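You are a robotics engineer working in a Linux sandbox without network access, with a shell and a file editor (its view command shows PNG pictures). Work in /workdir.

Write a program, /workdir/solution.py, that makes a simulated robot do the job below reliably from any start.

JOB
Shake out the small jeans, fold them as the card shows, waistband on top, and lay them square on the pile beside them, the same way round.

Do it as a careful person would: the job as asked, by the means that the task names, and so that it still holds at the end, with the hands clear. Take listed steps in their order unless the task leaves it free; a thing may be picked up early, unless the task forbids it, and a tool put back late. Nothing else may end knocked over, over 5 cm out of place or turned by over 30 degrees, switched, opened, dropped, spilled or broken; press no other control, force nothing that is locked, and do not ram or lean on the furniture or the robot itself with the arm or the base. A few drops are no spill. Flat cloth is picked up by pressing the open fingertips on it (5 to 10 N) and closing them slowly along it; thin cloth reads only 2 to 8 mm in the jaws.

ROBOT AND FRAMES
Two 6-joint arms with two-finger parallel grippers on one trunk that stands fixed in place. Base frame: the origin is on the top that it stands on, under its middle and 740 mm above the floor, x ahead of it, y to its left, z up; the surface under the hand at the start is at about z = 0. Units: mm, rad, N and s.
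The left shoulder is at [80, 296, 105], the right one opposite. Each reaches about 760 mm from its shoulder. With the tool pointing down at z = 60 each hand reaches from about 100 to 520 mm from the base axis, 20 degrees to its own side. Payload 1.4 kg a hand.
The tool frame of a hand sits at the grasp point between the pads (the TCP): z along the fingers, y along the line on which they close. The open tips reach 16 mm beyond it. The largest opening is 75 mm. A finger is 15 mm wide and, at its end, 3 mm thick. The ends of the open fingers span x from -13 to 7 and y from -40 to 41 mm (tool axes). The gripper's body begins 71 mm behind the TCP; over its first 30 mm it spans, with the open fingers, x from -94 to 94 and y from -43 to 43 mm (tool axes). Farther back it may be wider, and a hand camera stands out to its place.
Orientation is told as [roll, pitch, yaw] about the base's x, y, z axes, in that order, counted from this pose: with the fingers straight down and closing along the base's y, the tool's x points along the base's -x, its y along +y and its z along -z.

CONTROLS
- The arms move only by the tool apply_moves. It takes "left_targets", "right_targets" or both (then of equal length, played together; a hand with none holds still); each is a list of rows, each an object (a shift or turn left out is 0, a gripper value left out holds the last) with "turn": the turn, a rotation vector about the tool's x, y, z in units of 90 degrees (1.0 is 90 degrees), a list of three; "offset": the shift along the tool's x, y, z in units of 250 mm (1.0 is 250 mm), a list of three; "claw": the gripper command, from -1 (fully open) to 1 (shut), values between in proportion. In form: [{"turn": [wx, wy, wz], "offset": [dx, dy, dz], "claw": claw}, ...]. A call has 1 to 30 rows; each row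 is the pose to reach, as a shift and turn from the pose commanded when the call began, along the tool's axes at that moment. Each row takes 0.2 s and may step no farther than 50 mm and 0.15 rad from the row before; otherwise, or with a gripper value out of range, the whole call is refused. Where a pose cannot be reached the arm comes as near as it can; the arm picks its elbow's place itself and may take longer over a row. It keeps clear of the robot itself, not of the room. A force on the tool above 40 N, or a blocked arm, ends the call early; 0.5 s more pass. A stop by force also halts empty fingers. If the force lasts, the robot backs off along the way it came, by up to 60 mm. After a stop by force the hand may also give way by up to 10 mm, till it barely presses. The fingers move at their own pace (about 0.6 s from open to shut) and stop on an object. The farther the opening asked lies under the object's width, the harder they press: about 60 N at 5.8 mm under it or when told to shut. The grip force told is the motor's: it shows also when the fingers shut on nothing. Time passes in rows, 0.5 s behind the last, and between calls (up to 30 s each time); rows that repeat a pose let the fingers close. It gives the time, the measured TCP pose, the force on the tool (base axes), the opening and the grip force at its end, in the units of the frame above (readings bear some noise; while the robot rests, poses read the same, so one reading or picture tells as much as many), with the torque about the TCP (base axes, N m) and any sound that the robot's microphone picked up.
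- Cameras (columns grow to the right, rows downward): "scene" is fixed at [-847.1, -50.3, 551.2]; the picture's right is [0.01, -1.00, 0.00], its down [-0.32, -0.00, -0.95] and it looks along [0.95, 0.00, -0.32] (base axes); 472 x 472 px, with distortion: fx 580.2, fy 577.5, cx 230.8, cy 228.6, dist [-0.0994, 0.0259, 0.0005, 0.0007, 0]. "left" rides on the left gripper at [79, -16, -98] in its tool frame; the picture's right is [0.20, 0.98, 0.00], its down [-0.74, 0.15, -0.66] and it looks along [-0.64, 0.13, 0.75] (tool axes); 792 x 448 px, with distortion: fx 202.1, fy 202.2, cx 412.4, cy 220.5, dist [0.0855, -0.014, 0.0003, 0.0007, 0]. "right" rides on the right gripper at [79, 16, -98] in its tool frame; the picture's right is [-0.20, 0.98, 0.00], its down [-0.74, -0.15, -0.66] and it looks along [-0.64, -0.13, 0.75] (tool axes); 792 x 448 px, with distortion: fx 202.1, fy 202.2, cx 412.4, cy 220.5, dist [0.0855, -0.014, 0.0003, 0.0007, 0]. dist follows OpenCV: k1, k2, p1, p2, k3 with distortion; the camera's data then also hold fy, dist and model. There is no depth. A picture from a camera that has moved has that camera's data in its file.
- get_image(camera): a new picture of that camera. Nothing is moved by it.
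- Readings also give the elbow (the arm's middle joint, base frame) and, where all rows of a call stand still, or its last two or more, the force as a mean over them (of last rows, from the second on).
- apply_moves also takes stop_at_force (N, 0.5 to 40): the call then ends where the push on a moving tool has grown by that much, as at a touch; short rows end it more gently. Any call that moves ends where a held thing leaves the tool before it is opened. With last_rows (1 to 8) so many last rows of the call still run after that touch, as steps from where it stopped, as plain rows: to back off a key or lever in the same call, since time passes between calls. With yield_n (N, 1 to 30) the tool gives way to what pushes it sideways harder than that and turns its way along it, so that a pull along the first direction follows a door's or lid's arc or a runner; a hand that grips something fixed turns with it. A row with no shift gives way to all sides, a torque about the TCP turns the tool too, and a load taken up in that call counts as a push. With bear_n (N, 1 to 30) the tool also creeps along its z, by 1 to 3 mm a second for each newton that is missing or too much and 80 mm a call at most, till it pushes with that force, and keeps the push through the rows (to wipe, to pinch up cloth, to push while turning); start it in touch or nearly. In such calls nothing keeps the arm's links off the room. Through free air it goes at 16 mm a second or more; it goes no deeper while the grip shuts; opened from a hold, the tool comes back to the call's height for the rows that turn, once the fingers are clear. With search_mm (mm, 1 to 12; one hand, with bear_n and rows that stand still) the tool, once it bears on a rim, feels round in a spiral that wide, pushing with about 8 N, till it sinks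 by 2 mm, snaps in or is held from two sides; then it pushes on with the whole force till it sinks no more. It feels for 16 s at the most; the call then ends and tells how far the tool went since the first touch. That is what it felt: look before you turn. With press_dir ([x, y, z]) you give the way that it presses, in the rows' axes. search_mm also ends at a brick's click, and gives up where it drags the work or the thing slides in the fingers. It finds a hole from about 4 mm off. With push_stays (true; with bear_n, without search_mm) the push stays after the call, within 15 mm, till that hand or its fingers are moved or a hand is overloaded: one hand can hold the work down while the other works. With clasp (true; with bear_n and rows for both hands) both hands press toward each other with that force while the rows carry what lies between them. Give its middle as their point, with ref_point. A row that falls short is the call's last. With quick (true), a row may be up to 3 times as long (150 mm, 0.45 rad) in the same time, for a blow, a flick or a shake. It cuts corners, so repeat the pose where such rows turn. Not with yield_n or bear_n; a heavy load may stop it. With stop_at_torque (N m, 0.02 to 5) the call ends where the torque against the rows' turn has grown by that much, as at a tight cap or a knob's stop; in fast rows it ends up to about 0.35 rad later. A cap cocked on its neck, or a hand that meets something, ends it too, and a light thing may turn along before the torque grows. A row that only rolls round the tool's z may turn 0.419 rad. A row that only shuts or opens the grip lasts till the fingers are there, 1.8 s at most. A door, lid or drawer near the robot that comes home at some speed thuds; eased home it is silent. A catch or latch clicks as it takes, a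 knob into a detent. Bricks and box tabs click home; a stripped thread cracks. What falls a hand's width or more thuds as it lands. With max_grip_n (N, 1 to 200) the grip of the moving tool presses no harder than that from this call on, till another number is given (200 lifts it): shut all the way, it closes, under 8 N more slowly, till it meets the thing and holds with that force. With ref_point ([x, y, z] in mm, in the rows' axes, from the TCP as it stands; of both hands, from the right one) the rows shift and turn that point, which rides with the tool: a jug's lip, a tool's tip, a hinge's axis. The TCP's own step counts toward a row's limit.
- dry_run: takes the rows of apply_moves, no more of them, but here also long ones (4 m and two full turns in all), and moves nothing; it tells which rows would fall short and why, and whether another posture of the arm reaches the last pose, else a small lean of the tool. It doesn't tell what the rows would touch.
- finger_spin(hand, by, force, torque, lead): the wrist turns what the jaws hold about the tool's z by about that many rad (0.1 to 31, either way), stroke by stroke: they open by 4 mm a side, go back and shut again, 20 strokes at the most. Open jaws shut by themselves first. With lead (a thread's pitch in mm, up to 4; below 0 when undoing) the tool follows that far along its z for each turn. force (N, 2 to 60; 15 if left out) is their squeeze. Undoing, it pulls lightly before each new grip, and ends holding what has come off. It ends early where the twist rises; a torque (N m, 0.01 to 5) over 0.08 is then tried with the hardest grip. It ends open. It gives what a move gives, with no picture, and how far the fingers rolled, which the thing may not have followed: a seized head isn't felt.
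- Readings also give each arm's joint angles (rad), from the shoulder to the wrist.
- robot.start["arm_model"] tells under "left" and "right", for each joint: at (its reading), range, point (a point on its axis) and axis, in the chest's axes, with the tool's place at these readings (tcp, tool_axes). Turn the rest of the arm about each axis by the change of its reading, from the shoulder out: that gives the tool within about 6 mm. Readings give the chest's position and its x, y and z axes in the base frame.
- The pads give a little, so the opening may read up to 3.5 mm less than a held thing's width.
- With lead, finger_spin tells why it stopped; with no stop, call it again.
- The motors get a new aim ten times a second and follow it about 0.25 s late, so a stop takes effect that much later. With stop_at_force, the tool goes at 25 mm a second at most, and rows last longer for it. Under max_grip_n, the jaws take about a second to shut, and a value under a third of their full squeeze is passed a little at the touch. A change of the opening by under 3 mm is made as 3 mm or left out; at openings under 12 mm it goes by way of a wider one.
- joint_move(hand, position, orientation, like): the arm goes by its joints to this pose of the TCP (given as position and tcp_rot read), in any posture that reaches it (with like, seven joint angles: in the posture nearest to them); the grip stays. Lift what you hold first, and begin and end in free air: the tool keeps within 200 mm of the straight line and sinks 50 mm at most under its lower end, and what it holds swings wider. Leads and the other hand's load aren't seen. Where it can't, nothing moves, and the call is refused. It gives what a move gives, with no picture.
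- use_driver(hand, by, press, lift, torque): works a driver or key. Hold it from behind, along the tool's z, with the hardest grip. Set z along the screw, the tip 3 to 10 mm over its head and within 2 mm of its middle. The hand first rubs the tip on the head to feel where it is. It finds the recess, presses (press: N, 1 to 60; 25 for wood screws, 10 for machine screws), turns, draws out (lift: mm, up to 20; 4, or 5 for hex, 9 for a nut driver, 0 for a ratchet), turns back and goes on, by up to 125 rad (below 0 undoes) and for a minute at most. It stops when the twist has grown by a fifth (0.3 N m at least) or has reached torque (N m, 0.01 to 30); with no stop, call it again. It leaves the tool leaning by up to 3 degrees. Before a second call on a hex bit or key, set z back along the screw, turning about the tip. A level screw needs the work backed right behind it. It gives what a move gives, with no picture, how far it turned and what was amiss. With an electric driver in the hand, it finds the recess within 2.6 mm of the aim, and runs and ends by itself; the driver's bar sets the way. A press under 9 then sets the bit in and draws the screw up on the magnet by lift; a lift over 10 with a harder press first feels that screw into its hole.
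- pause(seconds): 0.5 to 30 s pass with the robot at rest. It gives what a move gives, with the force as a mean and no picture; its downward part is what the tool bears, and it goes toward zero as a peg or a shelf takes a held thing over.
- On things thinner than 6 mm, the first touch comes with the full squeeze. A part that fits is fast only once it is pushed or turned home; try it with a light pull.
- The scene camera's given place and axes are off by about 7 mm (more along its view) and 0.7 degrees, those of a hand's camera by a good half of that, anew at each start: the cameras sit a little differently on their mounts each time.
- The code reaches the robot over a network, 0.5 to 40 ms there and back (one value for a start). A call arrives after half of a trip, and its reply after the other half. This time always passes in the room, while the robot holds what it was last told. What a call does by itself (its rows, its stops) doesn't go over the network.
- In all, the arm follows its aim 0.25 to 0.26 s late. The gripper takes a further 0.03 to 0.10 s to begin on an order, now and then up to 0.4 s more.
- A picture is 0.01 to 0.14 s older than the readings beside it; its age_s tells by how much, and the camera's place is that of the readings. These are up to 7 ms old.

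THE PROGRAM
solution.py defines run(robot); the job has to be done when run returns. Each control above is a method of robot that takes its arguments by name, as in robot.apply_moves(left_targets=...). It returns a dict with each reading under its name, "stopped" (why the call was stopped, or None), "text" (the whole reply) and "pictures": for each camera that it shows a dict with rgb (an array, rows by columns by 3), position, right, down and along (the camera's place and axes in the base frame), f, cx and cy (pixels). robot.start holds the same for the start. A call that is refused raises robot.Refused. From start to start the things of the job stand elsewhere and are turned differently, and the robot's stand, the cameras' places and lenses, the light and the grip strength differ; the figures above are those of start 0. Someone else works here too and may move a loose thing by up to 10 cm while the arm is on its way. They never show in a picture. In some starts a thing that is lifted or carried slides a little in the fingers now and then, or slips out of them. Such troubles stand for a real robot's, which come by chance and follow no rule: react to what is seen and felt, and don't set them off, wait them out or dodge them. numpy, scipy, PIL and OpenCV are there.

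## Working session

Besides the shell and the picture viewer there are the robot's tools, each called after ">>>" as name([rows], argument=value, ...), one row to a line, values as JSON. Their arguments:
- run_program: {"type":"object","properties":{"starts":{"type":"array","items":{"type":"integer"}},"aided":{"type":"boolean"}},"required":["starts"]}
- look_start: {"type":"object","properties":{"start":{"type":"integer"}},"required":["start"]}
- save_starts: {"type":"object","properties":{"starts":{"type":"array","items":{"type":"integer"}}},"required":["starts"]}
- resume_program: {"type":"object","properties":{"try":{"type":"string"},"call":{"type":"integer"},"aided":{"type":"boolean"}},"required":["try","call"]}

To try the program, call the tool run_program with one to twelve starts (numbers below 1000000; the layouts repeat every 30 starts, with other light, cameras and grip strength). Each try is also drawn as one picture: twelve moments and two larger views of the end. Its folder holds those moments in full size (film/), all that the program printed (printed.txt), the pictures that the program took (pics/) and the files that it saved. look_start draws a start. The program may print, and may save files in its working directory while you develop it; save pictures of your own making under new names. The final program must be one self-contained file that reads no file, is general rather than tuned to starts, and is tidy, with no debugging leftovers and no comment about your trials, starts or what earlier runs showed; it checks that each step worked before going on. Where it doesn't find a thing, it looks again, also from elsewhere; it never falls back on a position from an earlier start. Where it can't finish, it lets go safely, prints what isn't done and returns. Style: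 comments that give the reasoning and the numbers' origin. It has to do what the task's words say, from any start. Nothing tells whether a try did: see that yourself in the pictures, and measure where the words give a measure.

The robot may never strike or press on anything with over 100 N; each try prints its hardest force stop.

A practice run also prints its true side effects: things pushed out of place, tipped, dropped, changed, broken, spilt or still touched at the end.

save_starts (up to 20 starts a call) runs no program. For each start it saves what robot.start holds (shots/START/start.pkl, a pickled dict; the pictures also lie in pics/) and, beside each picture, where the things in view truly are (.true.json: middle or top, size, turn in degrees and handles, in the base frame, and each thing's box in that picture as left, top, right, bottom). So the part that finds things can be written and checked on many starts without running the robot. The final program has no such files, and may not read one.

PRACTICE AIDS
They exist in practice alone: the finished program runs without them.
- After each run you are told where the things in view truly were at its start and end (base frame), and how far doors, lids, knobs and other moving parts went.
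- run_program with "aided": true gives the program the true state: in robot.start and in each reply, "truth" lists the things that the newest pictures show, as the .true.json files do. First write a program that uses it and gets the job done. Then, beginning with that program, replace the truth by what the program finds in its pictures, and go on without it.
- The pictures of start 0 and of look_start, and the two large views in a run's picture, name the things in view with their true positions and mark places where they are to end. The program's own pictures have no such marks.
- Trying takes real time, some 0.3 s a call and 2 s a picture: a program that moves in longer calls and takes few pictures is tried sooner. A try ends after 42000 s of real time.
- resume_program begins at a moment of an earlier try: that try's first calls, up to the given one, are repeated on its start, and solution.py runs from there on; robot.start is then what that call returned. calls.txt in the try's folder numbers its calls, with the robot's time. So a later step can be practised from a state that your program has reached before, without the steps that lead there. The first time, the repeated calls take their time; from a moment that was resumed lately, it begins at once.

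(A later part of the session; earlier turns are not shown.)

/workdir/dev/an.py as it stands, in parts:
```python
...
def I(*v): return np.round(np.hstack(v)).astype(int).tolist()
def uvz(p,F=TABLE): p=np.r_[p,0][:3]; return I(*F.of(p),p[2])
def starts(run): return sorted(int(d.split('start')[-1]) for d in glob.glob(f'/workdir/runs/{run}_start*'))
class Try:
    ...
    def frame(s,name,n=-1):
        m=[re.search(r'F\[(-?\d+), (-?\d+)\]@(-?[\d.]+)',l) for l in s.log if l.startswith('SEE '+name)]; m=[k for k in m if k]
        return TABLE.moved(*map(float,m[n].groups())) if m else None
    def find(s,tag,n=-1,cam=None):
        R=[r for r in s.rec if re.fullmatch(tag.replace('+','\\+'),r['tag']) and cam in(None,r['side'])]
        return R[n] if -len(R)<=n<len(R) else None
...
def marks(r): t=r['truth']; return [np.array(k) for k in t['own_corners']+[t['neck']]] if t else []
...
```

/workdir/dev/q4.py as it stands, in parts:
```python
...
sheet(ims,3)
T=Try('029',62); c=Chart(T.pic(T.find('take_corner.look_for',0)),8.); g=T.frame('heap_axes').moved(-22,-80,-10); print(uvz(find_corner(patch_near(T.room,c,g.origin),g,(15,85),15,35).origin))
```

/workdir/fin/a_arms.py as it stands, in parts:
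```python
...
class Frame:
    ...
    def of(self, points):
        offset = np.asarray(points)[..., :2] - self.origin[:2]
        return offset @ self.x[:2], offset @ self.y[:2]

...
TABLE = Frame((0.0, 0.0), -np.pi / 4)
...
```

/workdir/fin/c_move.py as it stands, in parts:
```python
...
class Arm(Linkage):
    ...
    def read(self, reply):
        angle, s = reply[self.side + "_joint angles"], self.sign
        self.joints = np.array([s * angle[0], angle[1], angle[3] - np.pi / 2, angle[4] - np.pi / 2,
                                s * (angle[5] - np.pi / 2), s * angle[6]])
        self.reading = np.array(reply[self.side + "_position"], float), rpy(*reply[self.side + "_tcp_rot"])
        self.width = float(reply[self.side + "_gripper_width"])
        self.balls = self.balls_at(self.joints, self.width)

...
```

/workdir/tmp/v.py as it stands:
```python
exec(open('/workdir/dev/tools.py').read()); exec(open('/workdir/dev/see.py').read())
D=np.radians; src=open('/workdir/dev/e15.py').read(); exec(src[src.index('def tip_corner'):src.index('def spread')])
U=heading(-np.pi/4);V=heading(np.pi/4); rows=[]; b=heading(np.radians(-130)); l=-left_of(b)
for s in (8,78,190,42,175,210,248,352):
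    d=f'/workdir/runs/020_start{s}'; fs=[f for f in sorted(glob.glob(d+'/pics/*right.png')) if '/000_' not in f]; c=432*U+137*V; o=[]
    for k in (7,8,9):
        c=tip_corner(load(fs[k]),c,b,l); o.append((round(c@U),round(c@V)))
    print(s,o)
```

```bash
cd /workdir; cat fin/e_find.py dev/tail.py dev/fake.py dev/fakesee.py dev/dry.sh dev/an.py dev/v.py dev/q8.py dev/q5.py
```

```text
# ------------------------------------------------------------------ finding things
def agreement(pics, points, contrast):
    """How well pictures from different places agree on the marks at a grid of points; only a true surface scores."""
    marks = []
    for pic in pics:
        rgb, seen = sampled(pic, points)
        light = np.log(rgb[..., 0] + 10)
        spots = cv2.GaussianBlur(light, (0, 0), 0.8) - cv2.GaussianBlur(light, (0, 0), 2.0)
        marks.append(np.tanh(spots / contrast) * ndimage.binary_erosion(seen, iterations=4, border_value=1))
    return np.sum(marks, 0) ** 2 - np.square(marks).sum(0)


def find_card(pics):
    """The card: the leaning plane on which the pictures agree about its print."""
    def columns(foot, cell):
        x, s = np.meshgrid(np.arange(-400, 400, cell), np.arange(0, CARD_TOP / np.cos(CARD_LEAN), cell))
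        return x[0], agreement(pics, foot.at(x, s * np.sin(CARD_LEAN), s * np.cos(CARD_LEAN)), 0.15).sum(0)

    foot = TABLE.moved(380, 240)        # the middle of the back of the table
    for cell, step, n in ((8.0, 16.0, 6), (4.0, 5.0, 2)):
        feet = [foot.moved(0, i * step, j * step / 4.4) for i in range(-n, n + 1) for j in range(-n, n + 1)]
        foot = max(feet, key=lambda f: columns(f, cell)[1].sum())
    x, score = columns(foot, cell)
    first, last = (x[np.argmax(np.cumsum(score) > share * score.sum())] for share in (0.06, 0.94))
    if 280 < last - first < 460:        # the print fills most of its width, but is not quite centred
        return Card(foot.moved((first + last) / 2 + 15, 0), CARD_HALF + 20)


def patches(room, denim):
    """The points of each piece of denim that lies in front of the card, whose print is blue too."""
    denim = denim & (room.card.foot.of(Chart.POINTS)[1] < 20) & (length(Chart.POINTS) > MAST_FOOT)
    labels, n = ndimage.label(ndimage.binary_fill_holes(ndimage.binary_opening(denim, iterations=2)))
    pieces = [Chart.POINTS[labels == k + 1] for k in range(n)]
    return [piece for piece in pieces if area(piece) > 12000]       # a third of a folded pair


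def area(points):
    return len(points) * Chart.CELL ** 2


def patch_near(room, chart, place):
    """The piece of denim that lies nearest to a place; no points if there is none."""
    return min(patches(room, chart.denim), key=lambda piece: length(piece - place).min(), default=np.zeros((0, 3)))


def box(points):
    """The smallest rectangle round some points: axes at its middle with x along it, its length and its width."""
    middle, size, angle = cv2.minAreaRect(points[:, :2].astype(np.float32))
    return Frame(middle, np.radians(angle + 90 * (size[1] > size[0]))), max(size), min(size)


def squareness(points):
    return area(points) / np.prod(box(points)[1:])


def cloth_in(room, pics):
    """The pieces of denim on which most of the pictures agree, the squarest first."""
    charts = [Chart(pic, 15.0) for pic in pics]
    agreed = 2 * np.sum([chart.denim for chart in charts], 0) > np.sum([chart.seen for chart in charts], 0)
    return sorted(patches(room, agreed & (TABLE.of(Chart.POINTS)[0] > 25)), key=squareness, reverse=True)


def find_pile(room, pic, near, top):
    """The pile that stands near a place, if its top lies at this height."""
    chart = Chart(pic, top)
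    points = patch_near(room, chart, near)
    if not len(points):
        return None
    middle, long, wide = box(points)
    if abs(long - FOLDED_LENGTH) > 45 or abs(wide - FOLDED_WIDTH) > 50:
        return None
    # The least blue spots are the yellow stitches and the label, and they crowd at the waistband.
    x, y = middle.of(Chart.POINTS)
    inner = (abs(x) < long / 2 - 14) & (abs(y) < wide / 2 - 45)
    stitches = x[inner & (chart.blue < np.percentile(chart.blue[inner], 4))]
    return Pile(middle.moved(0, 0, 180 * (np.median(stitches) < 0)), long, wide, top)


def pile_top(pics, near):
    """The height at which the pictures agree on the stitches of the top pair."""
    x, y = np.meshgrid(np.arange(-150, 150, 2.5), np.arange(-150, 150, 2.5))
    return max(np.arange(30, 130, 3.0), key=lambda z: agreement(pics, Frame(near, 0).at(x, y, z), 0.05).sum())


def heap_axes(points):
    """Axes at the middle of the heap, with x pointing away from the leg that trails out of it."""
    middle = points.mean(0)
    far = length(points - middle)
    leg = points[(far > far.max() - 110) & (length(points - points[far.argmax()]) < 180)]
    return Frame(middle, bearing(middle - leg.mean(0)))


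def outermost(points, direction, depth):
    far = points @ direction
    return points[far > far.max() - depth].mean(0)


def find_corner(points, guess, span, depth, doubt):
    """A corner of cloth within doubt of a guess, as axes: x along its straight edge, y into the cloth.

    The edge is fitted over a span of x; the corner is where a strip of this depth along the edge ends.
    """
    marks = np.arange(*span, 5.0)
    for _ in range(2):
        x, y = guess.of(points)
        rim = np.array([y[(abs(y) < doubt) & (abs(x - m) < 2.5)].min(initial=doubt) for m in marks]) - Chart.CELL / 2
        a, b = least_squares(lambda k: k[0] + k[1] * marks - rim, [np.median(rim), 0], loss="cauchy", f_scale=2.0).x
        straight = np.mean((abs(a + b * marks - rim) < 4) & (abs(rim) < doubt - 4))
        guess = guess.moved(0, a, np.degrees(np.arctan(b)))
        x, y = guess.of(points)
        strip = x[(y > 4) & (y < depth) & (abs(x) < doubt)]
        if len(strip) < 10:
            return None
        end = np.percentile(strip, 2)
        guess = guess.moved(end, 0)
    if straight > 0.6 and abs(end) < doubt / 2:
        return guess


def opening_angle(points, corner):
    """The angle of a corner in degrees, from how much of a ring round it is cloth."""
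    far = length(points - corner)
    return 360 * area(points[(far > 20) & (far < 55)]) / (np.pi * (55 ** 2 - 20 ** 2))


def find_band(chart, points, towards_fold):
    """Axes where the edge of the band, laid back on the legs, crosses their middle line; x points at the fold."""
    middle, long, _ = box(points)
    middle = middle.moved(0, 0, 180 * (middle.x @ towards_fold < 0))
    near = length(Chart.POINTS - middle.origin) < 110
    cells, blue = Chart.POINTS[near], chart.blue[near]

    def blueness(line):
        x, y = line.of(cells)
        return blue[(abs(x) < 7) & (abs(y - 10) < 28)].mean()

    # Its two rows of yellow stitches, 20 mm inside the edge, make the least blue stripe across the cloth.
    lines = [middle.moved(x, 0, turn) for x in range(-50, 70, 2) for turn in range(-15, 16, 5)]
    scores = [blueness(line) for line in lines]
    if long < 2 * FOLDED_LENGTH and min(scores) < np.median(scores) - 0.05:
        return Frame(lines[np.argmin(scores)].origin, middle.angle).moved(-20, 0)


def changed(before, after, place):
    """The share of the table round a place that one chart shows bare and the other well inside the cloth."""
    both = before.seen & after.seen & (length(Chart.POINTS - place) < 150)
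    wide, now = (ndimage.binary_dilation(chart.denim | ~chart.seen, iterations=6) for chart in (before, after))
    return (both & ((after.denim & ~wide) | (before.denim & ~now))).sum() / (both.sum() + 1)




# ================================================================== development only
import os, sys, time, pickle, traceback
T0=time.time(); LOG=open('log.txt','w'); REC=[]; ARMS={}; STATE={'t':0,'cpu':time.process_time()}
START=int(os.getcwd().split('start')[-1].split('_')[0]); N=START//30%12
def log(*a): print(*a,file=LOG,flush=True)
STEPS='survey peel take_corner spread join_corners halve draw_out fold_waist_back lay_on_pile tidy after_run give_up run'.split()
def where():
    f=sys._getframe(1); names=[]
    while f:
        names.append(f.f_code.co_name); f=f.f_back
    k=min(names.index(s) for s in STEPS if s in names)
    sub=[n for n in names[:k] if n in('shake','stroke','let_go','touch_down','pinch','look_at_jeans','look_at_pile','sighted','look_for')]
    return names[k]+('.'+sub[-1 if 'look' in sub[0] else 0] if sub else '')
def I(*v): return np.round(np.hstack(v)).astype(int).tolist()
def uvz(p,F=TABLE): p=np.r_[p,0][:3]; return I(*F.of(p),p[2])
def show(v):
    if isinstance(v,Frame): return 'F%s@%.0f'%(uvz(v.origin)[:2],np.degrees(v.angle-TABLE.angle))
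    if isinstance(v,np.ndarray): return str(uvz(v)) if v.shape==(3,) else 'pts%d'%(len(v)*4)
    if isinstance(v,tuple): return '('+' '.join(map(show,v))+')'
    return '%.3g'%v if isinstance(v,(float,int,np.number)) else str(v) if v is None else type(v).__name__
def dump():
    pickle.dump((REC,{s:(a.bias,a.shift,a.mount) for s,a in ARMS.items()}),open('rec.pkl','wb'))
class Spy:
    def __init__(s,robot): s.r=robot; s.start=robot.start; s.Refused=robot.Refused
    def apply_moves(s,**k):
        cpu=time.process_time()-STATE['cpu']; r=s.r.apply_moves(**k); STATE.update(last=r,cpu=time.process_time(),used=cpu); return r
    def get_image(s,camera,extra=''):
        r=s.r.get_image(camera=camera); T=r.get('truth') or []; t=([t for t in T if t['name']=='small jeans'] or [None])[0]; R=ARMS['right']; tag=where()+extra
        REC.append(dict(r['pictures'][camera],rgb=None,side=camera,joints=ARMS[camera].joints if camera in ARMS else None,tag=tag,truth=t,tip=R.tip,width=R.width,turn=R.pose_at(R.joints)[1]))
        log('PIC',len(REC)-1,tag,camera,'tip',uvz(R.tip),'w',R.width,*([[uvz(k) for k in t['own_corners']+[t['neck']]],'top',t['top_z']] if t else [])); dump()
        return r
def snap(extra,*cams):
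    for c in cams or ('left',): ARMS['right'].robot.get_image(c,'+'+extra)
def wrap(owner,name,after):
    f=owner[name] if isinstance(owner,dict) else getattr(owner,name)
    def g(*a,**k):
        r=f(*a,**k); v=after(r,*a,**k); return r if v is None else v[0]
    owner.__setitem__(name,g) if isinstance(owner,dict) else setattr(owner,name,g)
G=globals()
wrap(Arm,'__init__',lambda r,a,*_:ARMS.__setitem__(a.side,a))
_send=Arm.send
def send(a,rows,quick):
    try: _send(a,rows,quick)
    finally:
        L=STATE['last']; log('  move',where(),a.side[0],len(rows),'t',L['t'],'cpu %.1f'%STATE['used'],'wall',round(time.time()-T0),'tip',uvz(a.tip),'err',I(np.array(uvz(a.tip))-uvz(a.tip_at(rows[-1,:6]))),'F',I(L[a.side+'_force']),'w',a.width,L['stopped'] or '',*[l for l in L['text'].split('\n') if 'reach' in l or 'sound' in l or 'heard' in l])
Arm.send=send
def planned(way,arm,knots,start=None):
    q=np.array([l[-1] for l in way]); R=arm.pose_at(q)[1]
    log('  plan',where(),'gap',I(arm.room.clearance(arm,np.vstack(way),12.).min()),'tip',I(length(arm.tip_at(q)-[k.tip for k in knots])),'turn',['/'.join(map(str,I(np.degrees(np.arccos(np.clip((r*k.turn).sum(0),-1,1)))))) for r,k in zip(R,knots)])
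wrap(G,'plan',planned)
for n in 'find_card find_pile pile_top heap_axes find_corner opening_angle changed free_corner find_legs lane_in outermost find_band'.split()+G.get('MORE',[]):
    if n in G: wrap(G,n,lambda r,*a,n=n,**k:log('SEE',n,show(r)))
wrap(G,'calibrate',lambda r,a,*_:log('CAL',a.side,r is not None,np.degrees(a.bias).round(1),a.shift.round(1)))
wrap(G,'stroke',lambda r,a,q,w,f:(log('HELD',where(),a.width),snap('shut','right'))[2:] or None)
wrap(G,'shake',lambda r,a:snap('hang','left','scene'))
wrap(Arm,'follow',lambda r,a,*_,**k:snap('f') if a.side=='right' else None)
wrap(G,'let_go',lambda r,*a:snap('free'))
_run=run
def run(robot):
    try:
        _run(Spy(robot))
        if 'after_run' in G: after_run()
    except Exception:
        log(traceback.format_exc()); print('crash',traceback.format_exc().split('\n')[-2])
    dump()
# kinematic stand-in for the robot: checks that the program runs, no cloth
import sys,os,pickle,json,runpy,time,numpy as np
st=int(sys.argv[1]); d=f'/workdir/tmp/fake_start{st}'; os.makedirs(d,exist_ok=True); os.chdir(d)
G={'__name__':'solution'}; src=open('/workdir/solution.py').read().split('# ====')
exec(compile(src[0],'/workdir/solution.py','exec'),G); exec(open('/workdir/dev/fakesee.py').read(),G); exec(compile('\n'*src[0].count('\n')+'#'+src[1],'/workdir/solution.py','exec'),G)
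OLD=runpy.run_path('/workdir/dev/base_v1.py')
class Fake:
    class Refused(Exception): pass
    def __init__(s):
        s.start=pickle.load(open(f'/workdir/shots/{st%30}/start.pkl','rb')); T={}
        for c in('scene','left','right'):
            for t in json.load(open(f'/workdir/shots/{st%30}/pics/000_{c}.true.json'))['things']: T[t['name'],t['centre'][2]]=t
        s.start['truth']=list(T.values()); s.s=dict(s.start)
    def apply_moves(s,quick=False,**k):
        s.s=dict(s.s); txt=''
        for side in('left','right'):
            rows=k.get(side+'_targets')
            if not rows: continue
            p0=np.array(s.s[side+'_position']); R0=G['rpy'](*s.s[side+'_tcp_rot'])
            pp,RR=p0,R0; assert len(rows)<=30
            for i,r in enumerate(rows):
                p=p0+R0@np.array(r['offset'])*250; R=R0@G['rotmat'](np.array(r['turn'])*np.pi/2); q,m=OLD['ik'](side,p,R)
                if m<-0.02: txt+=f' reach {side} {i} {m:.2f}'
                k3=3 if quick else 1
                assert np.linalg.norm(p-pp)<=50*k3 and np.linalg.norm(G['rotvec'](RR.T@R))<=.15*k3,(i,np.linalg.norm(p-pp),np.linalg.norm(G['rotvec'](RR.T@R)))
                pp,RR=p,R
            g=1 if side=='right' else -1
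            s.s[side+'_position']=p; s.s[side+'_tcp_rot']=G['Rotation'].from_matrix(R@G['TOOL_DOWN']).as_euler('xyz')
            s.s[side+'_joint angles']=[g*q[0],q[1],0,q[2]+np.pi/2,q[3]+np.pi/2,g*q[4]+np.pi/2,g*q[5]]; s.s[side+'_gripper_width']=max(G['fake_width'](),round(37.5*(1-r['claw'])))
            n=len(rows)
        s.s['t']=round(s.s['t']+n*.2+.5,1); s.s['text']=txt; return s.s
    def get_image(s,camera): return {'pictures':{camera:s.start['pictures'][camera]},'truth':s.start['truth']}
    def pause(s,seconds): return s.s
G['run'](Fake())
def _T(arm,name): return [t for t in arm.robot.start['truth'] if t['name']==name][-1]
def calibrate(arm,pics,known=()): return pics
def find_card(pics): c=_T(ARMS['right'],'jeans folding card'); return Card(Frame(c['centre'],np.radians(c['yaw'])).moved(0,-96.5),230.)
def _heap():
    t=_T(ARMS['right'],'small jeans'); a0,b0=np.array([241.,-387]),np.array([279.,-27]); a,b=np.array(t['own_corners'][0][:2]),np.array(t['neck'][:2])
    return Frame(b,bearing(b-a)).at(*Frame(b0,bearing(b0-a0)).of(np.load('/workdir/tmp/heap0.npy')))
def cloth_in(room,pics): return [np.array([_T(ARMS['right'],'folded small jeans')['centre']]),_heap()]
def patches(room,denim):
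    if 'legs' in STATE: return [STATE['legs'].at(*np.meshgrid(np.arange(0,420,2),np.arange(0,175,2))).reshape(-1,3)]
    return [_heap()]
def pile_top(*a): return 69.
def find_pile(room,pic,near,top): return Pile(Frame(_T(ARMS['right'],'folded small jeans')['centre'],np.pi/4),236,184,69)
def changed(*a): return 0.
def find_corner(points,guess,*a): return guess
def free_corner(*a): return work_axes(a[0]).at(508,46)
def find_legs(room,pic,lane): STATE['legs']=lane.moved(-415,-90,-5); return STATE['legs'],140.
def find_band(*a): return STATE['legs'].moved(192,78)
def fake_width(): return 14 if 'legs' in STATE else 7 if 'join' in where() else 3
#!/bin/bash
# dry.sh s1 s2 : kinematic dry runs
cd /workdir; for s in "$@"; do python3 dev/fake.py $s & done; wait
for s in "$@"; do echo "== $s"; grep -v "  move\|^PIC\|^HELD\|^SEE\|^CAL" tmp/fake_start$s/log.txt | cut -c1-${C:-300}; grep "  move" tmp/fake_start$s/log.txt | tail -1; grep -o "cpu [0-9.]*" tmp/fake_start$s/log.txt | awk '{s+=$2} END {print "cpu",s}'; done
import sys,os,glob,pickle,re
for f in sorted(glob.glob('/workdir/fin/*.py')): exec(open(f).read())
np.set_printoptions(precision=1,suppress=True,linewidth=200)
def I(*v): return np.round(np.hstack(v)).astype(int).tolist()
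def uvz(p,F=TABLE): p=np.r_[p,0][:3]; return I(*F.of(p),p[2])
def starts(run): return sorted(int(d.split('start')[-1]) for d in glob.glob(f'/workdir/runs/{run}_start*'))
class Try:
    def __init__(s,run,st):
        s.d=f'/workdir/runs/{run}_start{st}'; s.st=st; s.rec,cal=pickle.load(open(s.d+'/rec.pkl','rb')); s.arms={}
        for k,v in cal.items(): a=s.arms[k]=Linkage(k); a.bias,a.shift,a.mount=v
        fs={c:sorted(glob.glob(f'{s.d}/pics/*_{c}.png'))[1:] for c in('left','right','scene')}
        for r in s.rec: r['file']=fs[r['side']].pop(0) if fs[r['side']] else None
        s.log=open(s.d+'/log.txt').read().split('\n'); s.room=Room()
        c=s.frame('find_card'); s.room.card=Card(c,230.) if c else s.room.card
        L=int(st)%30; s.pile=Frame([459,-445.] if L==0 else [529,-516.] if L in(8,12,20) else [494,-481.],np.pi/4); s.room.pile=Pile(s.pile,236,184,69)
    def frame(s,name,n=-1):
        m=[re.search(r'F\[(-?\d+), (-?\d+)\]@(-?[\d.]+)',l) for l in s.log if l.startswith('SEE '+name)]; m=[k for k in m if k]
        return TABLE.moved(*map(float,m[n].groups())) if m else None
    def find(s,tag,n=-1,cam=None):
        R=[r for r in s.rec if re.fullmatch(tag.replace('+','\\+'),r['tag']) and cam in(None,r['side'])]
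        return R[n] if -len(R)<=n<len(R) else None
    def pic(s,r):
        p=dict(r,rgb=cv2.imread(r['file'])[:,:,::-1].copy())
        return p if r['side']=='scene' else corrected(s.arms[r['side']],p,0.,0.,s.arms[r['side']].mount)
def project(p,P): return pixels(p,(P-p['position'])@axes_of(p).T).astype(np.float32)
COL=[(0,255,0),(255,255,0),(0,0,255),(255,0,255),(0,255,255)]
def marks(r): t=r['truth']; return [np.array(k) for k in t['own_corners']+[t['neck']]] if t else []
def view(p,F,xs,ys,z,S=1.,g=1.3,mark=True):
    a,b=np.meshgrid(np.arange(*xs,1/S),np.arange(ys[1],ys[0],-1/S)); im=cv2.convertScaleAbs(cv2.remap(p['rgb'][:,:,::-1],project(p,F.at(a,b,z)),None,cv2.INTER_CUBIC),alpha=g)
    for k,c in zip(marks(p) if mark else [],COL): x,y=F.of(k); cv2.circle(im,(int((x-xs[0])*S),int((ys[1]-y)*S)),2,c,-1)
    return im
def zoom(p,at,wh=(300,300),S=1.,g=1.3):
    d=at-p['position']; d/=length(d); x=np.cross(d,UP); x/=length(x); y=np.cross(d,x)
    a,b=np.meshgrid(np.arange(-wh[0]/2,wh[0]/2,1/S),np.arange(-wh[1]/2,wh[1]/2,1/S)); return cv2.convertScaleAbs(cv2.remap(p['rgb'][:,:,::-1],project(p,at+a[...,None]*x+b[...,None]*y),None,cv2.INTER_CUBIC),alpha=g)
def sheet(ims,k,name='a'):
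    for im,t in ims: cv2.putText(im,str(t),(3,13),0,.45,(0,0,255),1)
    ims=[i for i,_ in ims]; ims+=[ims[0]*0]*(-len(ims)%k); cv2.imwrite(f'/workdir/tmp/{name}.png',np.vstack([np.hstack(ims[i:i+k]) for i in range(0,len(ims),k)]))
# v.py RUN "tag:n:cam,..." FRAME x0,x1,y0,y1,z S K [starts]   FRAME: T table, P pile, or a finder's name; Z = zoom at u,v,z,w,h
exec(open('/workdir/dev/an.py').read())
run,specs,fr,b,S,K=sys.argv[1:7]; b=list(map(float,b.split(','))); S=float(S); ims=[]
for st in sys.argv[7:] or starts(run):
    T=Try(run,st)
    for spec in specs.split(','):
        tag,n,cam=(spec.split(':')+[None])[:3]; r=T.find(tag,int(n),cam); F=TABLE if fr in 'TZ' else T.pile.moved(0,0,-90) if fr=='P' else T.frame(fr)
        if r is None or F is None: continue
        im=zoom(T.pic(r),TABLE.at(*b[:3]),b[3:],S) if fr=='Z' else view(T.pic(r),F,b[:2],b[2:4],b[4],S,mark=not os.environ.get('NOMARK'))
        if fr=='P': cv2.rectangle(im,I((-92-b[0])*S,(b[3]-118)*S),I((92-b[0])*S,(b[3]+118)*S),(0,255,255),1)
        ims.append((im,f'{st} {n}'))
sheet(ims,int(K),os.environ.get('O','a'))
exec(open('/workdir/dev/an.py').read())
run=sys.argv[1]
for st in sys.argv[2:] or starts(run):
    T=Try(run,st); r=T.find('join_corners+shut',-1)
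    if not r: continue
    a=T.arms['right']; R=a.pose_at(r['joints'])[1]; m=marks(r); o=T.find('join_corners+shut',-2); mo=marks(o); s=T.find('join_corners.sighted',-1); ms=marks(s); Rs=a.pose_at(s['joints'])[1]
    F=Frame(r['tip'],bearing(R[:,1]))
    print(st,'B in tool',I((ms[2]-s['tip'])@Rs),'A seen',uvz(ms[3],F),'open B,A',uvz(mo[2],F),uvz(mo[3],F),'shut(tool) B,A',I((m[2]-r['tip'])@R),I((m[3]-r['tip'])@R),r['width'])
    D=[l.split() for l in T.log if l.startswith('DRAG')]
    for h,d in zip([r for r in T.rec if r['tag']=='draw_out+hang' and r['side']=='left'],D):
        m=marks(h); rel=(lambda k:I((k-h['tip'])@h['turn'])) if 'turn' in h else (lambda k:uvz(k-h['tip']))
        print('     az',d[1],'w',h['width'],'B',rel(m[2]),'A',rel(m[3]),'N',uvz(m[4]-h['tip']),'hems',uvz(m[0]-h['tip']*[1,1,0]),uvz(m[1]-h['tip']*[1,1,0]),' '.join(d[2:])[:22])
exec(open('/workdir/dev/an.py').read())
run=sys.argv[1]
for st in sys.argv[2:] or starts(run):
    T=Try(run,st); F=T.frame('find_legs'); P=T.pile.moved(0,0,-90)
    R=[r for r in T.rec if r['tag'] in('lay_on_pile+f','lay_on_pile+free')]
    if not R: continue
    r=T.find('lay_on_pile.pinch+shut'); t=r['truth']; print(st,'est pile',uvz(T.frame('find_pile').origin,P),'shut tip',uvz(r['tip'],F),'C',uvz(t['centre'],F),[uvz(k,F) for k in t['corners']])
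    for r in R:
        t=r['truth']; print('   tip',uvz(r['tip'],P),'C',uvz(t['centre'],P),'BAN',[uvz(k,P) for k in marks(r)[2:]],'cor',[uvz(k,P) for k in t['corners']],'hems',[uvz(k,P) for k in marks(r)[:2]],r['width'])
```

```bash
cd /workdir; python3 - <<'E'
exec(open('/workdir/dev/an.py').read())
T=Try('030',32); print(T.rec[-1]['truth'])
for run in ('028','029','030'):
  for st in starts(run):
    T=Try(run,st); ax=T.frame('heap_axes',0); r=T.find('peel+f'); 
    if not ax or not r: continue
    x,y=ax.of(r['tip']); c=T.find('take_corner.look_for',0); h=T.find('peel.look_at_jeans',0) or T.find('peel.look_for',0)
    print(run,st,'ang',I(np.degrees(np.arctan2(y,x)),np.hypot(x,y)),'ax',uvz(ax.origin),I(np.degrees(ax.angle-TABLE.angle)),'B,N,hemB,hemA', *([uvz(marks(c)[k],ax) for k in (2,4,1,0)] if c else []), [l[16:] for l in T.log if l.startswith('SEE find_corner')][:1])
E
```

```text
{'name': 'small jeans', 'centre': [505.0, -490.0, 92.0], 'corners': [[523.0, -353.0, 82.0], [360.0, -535.0, 98.0], [473.0, -636.0, 94.0], [625.0, -452.0, 106.0]], 'top_z': 125.0, 'own_corners': [[449.0, -476.0, 79.0], [465.0, -511.0, 79.0], [542.0, -394.0, 113.0], [526.0, -397.0, 104.0]], 'lies_open': 0.23, 'neck': [625.0, -452.0, 106.0]}
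028 2 ang [174, 321] ax [220, 51, 0] [129] B,N,hemB,hemA [-12, -79, 11] [85, -85, 4] [-325, 70, -27] [-251, 43, 8] ['None']
028 34 ang [168, 289] ax [234, 27, 0] [136] B,N,hemB,hemA [-13, -77, 12] [84, -84, 4] [-266, 73, 4] [-253, 40, 8] ['F[301, 72]@127']
028 66 ang [165, 270] ax [287, 31, 0] [152] B,N,hemB,hemA [-10, -78, 12] [87, -83, 4] [-277, 90, 2] [-252, 40, 9] ['F[339, 93]@144']
028 97 ang [172, 302] ax [234, 57, 0] [132] B,N,hemB,hemA [-13, -80, 11] [84, -88, 3] [-316, 84, 1] [-252, 43, 7] ['None']
028 129 ang [165, 272] ax [302, 38, 0] [125] B,N,hemB,hemA [-10, -78, 12] [87, -86, 4] [-265, 93, 1] [-250, 45, 9] ['F[374, 72]@115']
028 163 ang [167, 281] ax [311, 39, 0] [119] B,N,hemB,hemA [-14, -77, 12] [83, -85, 4] [-272, 84, -3] [-253, 42, 8] ['F[388, 64]@110']
028 194 ang [172, 317] ax [249, 49, 0] [123] B,N,hemB,hemA [-14, -79, 11] [82, -85, 4] [-305, 67, -44] [-255, 41, 8] ['None']
028 226 ang [165, 272] ax [279, 60, 0] [132] B,N,hemB,hemA [-10, -79, 12] [86, -85, 4] [-266, 91, 2] [-252, 42, 9] ['F[347, 101]@123']
028 257 ang [172, 287] ax [225, 81, 0] [137] B,N,hemB,hemA [-14, -75, 12] [83, -81, 4] [-287, 65, 2] [-256, 43, 8] ['F[290, 127]@128']
028 296 ang [165, 272] ax [289, -8, 0] [133] B,N,hemB,hemA [-12, -78, 12] [85, -82, 4] [-231, 74, -53] [-255, 39, 10] ['F[358, 34]@124']
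028 329 ang [165, 270] ax [297, 30, 0] [128] B,N,hemB,hemA [-12, -77, 12] [85, -83, 4] [-270, 92, -1] [-252, 43, 9] ['F[369, 66]@119']
028 349 ang [166, 272] ax [256, 58, 0] [140] B,N,hemB,hemA [-13, -78, 12] [84, -85, 4] [-251, 82, 3] [-253, 42, 9] ['F[324, 111]@131']
029 2 ang [-171, 232] ax [219, 50, 0] [129] B,N,hemB,hemA [-10, -80, 11] [86, -87, 4] [-244, -5, 8] [-251, 40, 10] ['F[292, 89]@119']
029 32 ang [108, 262] ax [218, 51, 0] [129] B,N,hemB,hemA [-12, -80, 11] [85, -87, 4] [-160, 264, 29] [-253, 41, 9] ['F[293, 88]@120']
029 62 ang [103, 264] ax [217, 52, 0] [129] B,N,hemB,hemA [-13, -81, 11] [83, -88, 4] [-114, 267, 25] [-254, 41, 9] ['None']
029 66 ang [165, 271] ax [287, 32, 0] [152] B,N,hemB,hemA [-11, -77, 12] [86, -82, 4] [-276, 90, 2] [-253, 41, 9] ['F[339, 95]@144']
029 97 ang [-177, 235] ax [234, 57, 0] [132] B,N,hemB,hemA [-12, -81, 11] [85, -88, 4] [-243, 20, 9] [-251, 42, 9] ['F[303, 99]@122']
029 127 ang [102, 259] ax [236, 60, 0] [132] B,N,hemB,hemA [-11, -78, 11] [84, -84, 4] [-122, 272, 31] [-253, 45, 9] ['F[309, 100]@123']
029 157 ang [103, 267] ax [233, 59, 0] [132] B,N,hemB,hemA [-13, -80, 11] [83, -87, 4] [-129, 274, 34] [-255, 42, 9] ['F[306, 102]@123']
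029 194 ang [-171, 233] ax [248, 47, 0] [123] B,N,hemB,hemA [-14, -80, 11] [82, -88, 4] [-247, -6, 8] [-253, 39, 9] ['None']
029 224 ang [106, 258] ax [252, 46, 0] [123] B,N,hemB,hemA [-8, -79, 11] [88, -85, 4] [-122, 270, 30] [-251, 43, 9] ['F[328, 80]@114']
029 254 ang [103, 264] ax [251, 47, 0] [123] B,N,hemB,hemA [-11, -78, 11] [86, -85, 4] [-129, 267, 32] [-252, 42, 9] ['None']
029 301 ang [105, 260] ax [243, 30, 0] [128] B,N,hemB,hemA [-10, -81, 11] [86, -87, 4] [-131, 265, 28] [-251, 43, 9] ['F[317, 68]@119']
029 341 ang [101, 263] ax [233, 66, 0] [134] B,N,hemB,hemA [-12, -76, 11] [85, -82, 4] [-119, 279, 31] [-254, 46, 9] ['F[301, 106]@125']
030 27 ang [92, 264] ax [242, 41, 0] [140] B,N,hemB,hemA [-12, -76, 11] [84, -82, 4] [-79, 283, 30] [-255, 44, 9] ['F[310, 93]@132']
030 32 ang [108, 262] ax [219, 51, 0] [129] B,N,hemB,hemA [-11, -80, 11] [85, -87, 4] [-145, 269, 33] [-252, 42, 9] ['F[292, 89]@119']
030 83 ang [87, 261] ax [265, 38, 0] [138] B,N,hemB,hemA [-2, -82, 11] [94, -89, 4] [-51, 281, 30] [-243, 43, 9] ['F[328, 93]@130']
030 134 ang [108, 263] ax [250, 49, 0] [123] B,N,hemB,hemA [-12, -79, 11] [85, -85, 4] [-149, 251, 31] [-254, 42, 9] ['F[327, 79]@114']
030 153 ang [165, 262] ax [293, 52, 0] [151] B,N,hemB,hemA [-14, -77, 12] [82, -83, 4] [-242, 84, 4] [-256, 43, 9] ['F[348, 113]@142']
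030 200 ang [166, 263] ax [382, 43, 0] [140] B,N,hemB,hemA [-17, -76, 9] [73, -83, 2] [-271, 80, 1] [-266, 53, 7] ['None']
030 210 ang [165, 261] ax [247, 61, 0] [150] B,N,hemB,hemA [-12, -79, 12] [84, -86, 4] [-264, 92, 2] [-253, 44, 9] ['F[301, 121]@141']
030 261 ang [98, 261] ax [214, 73, 0] [140] B,N,hemB,hemA [-11, -78, 11] [85, -85, 4] [-100, 287, 24] [-252, 44, 9] ['F[280, 125]@130']
030 282 ang [165, 262] ax [270, 42, 0] [145] B,N,hemB,hemA [-15, -78, 12] [82, -86, 4] [-268, 93, 2] [-254, 40, 9] ['F[333, 97]@135']
030 305 ang [165, 262] ax [251, 66, 0] [150] B,N,hemB,hemA [-18, -74, 12] [79, -80, 4] [-272, 94, 2] [-259, 42, 9] ['F[308, 124]@139']
030 352 ang [165, 260] ax [266, 59, 0] [146] B,N,hemB,hemA [-13, -80, 12] [83, -89, 4] [-254, 91, 2] [-252, 45, 9] ['F[325, 114]@138']
```

```bash
cd /workdir; python3 dev/v.py 030 "peel.look_at_jeans:0,take_corner.look_for:0" heap_axes -380,260,-260,300,8 0.55 4 27 200 153 210; cat runs/030_start32/printed.txt | tail -20
```

```text
(no output)
```

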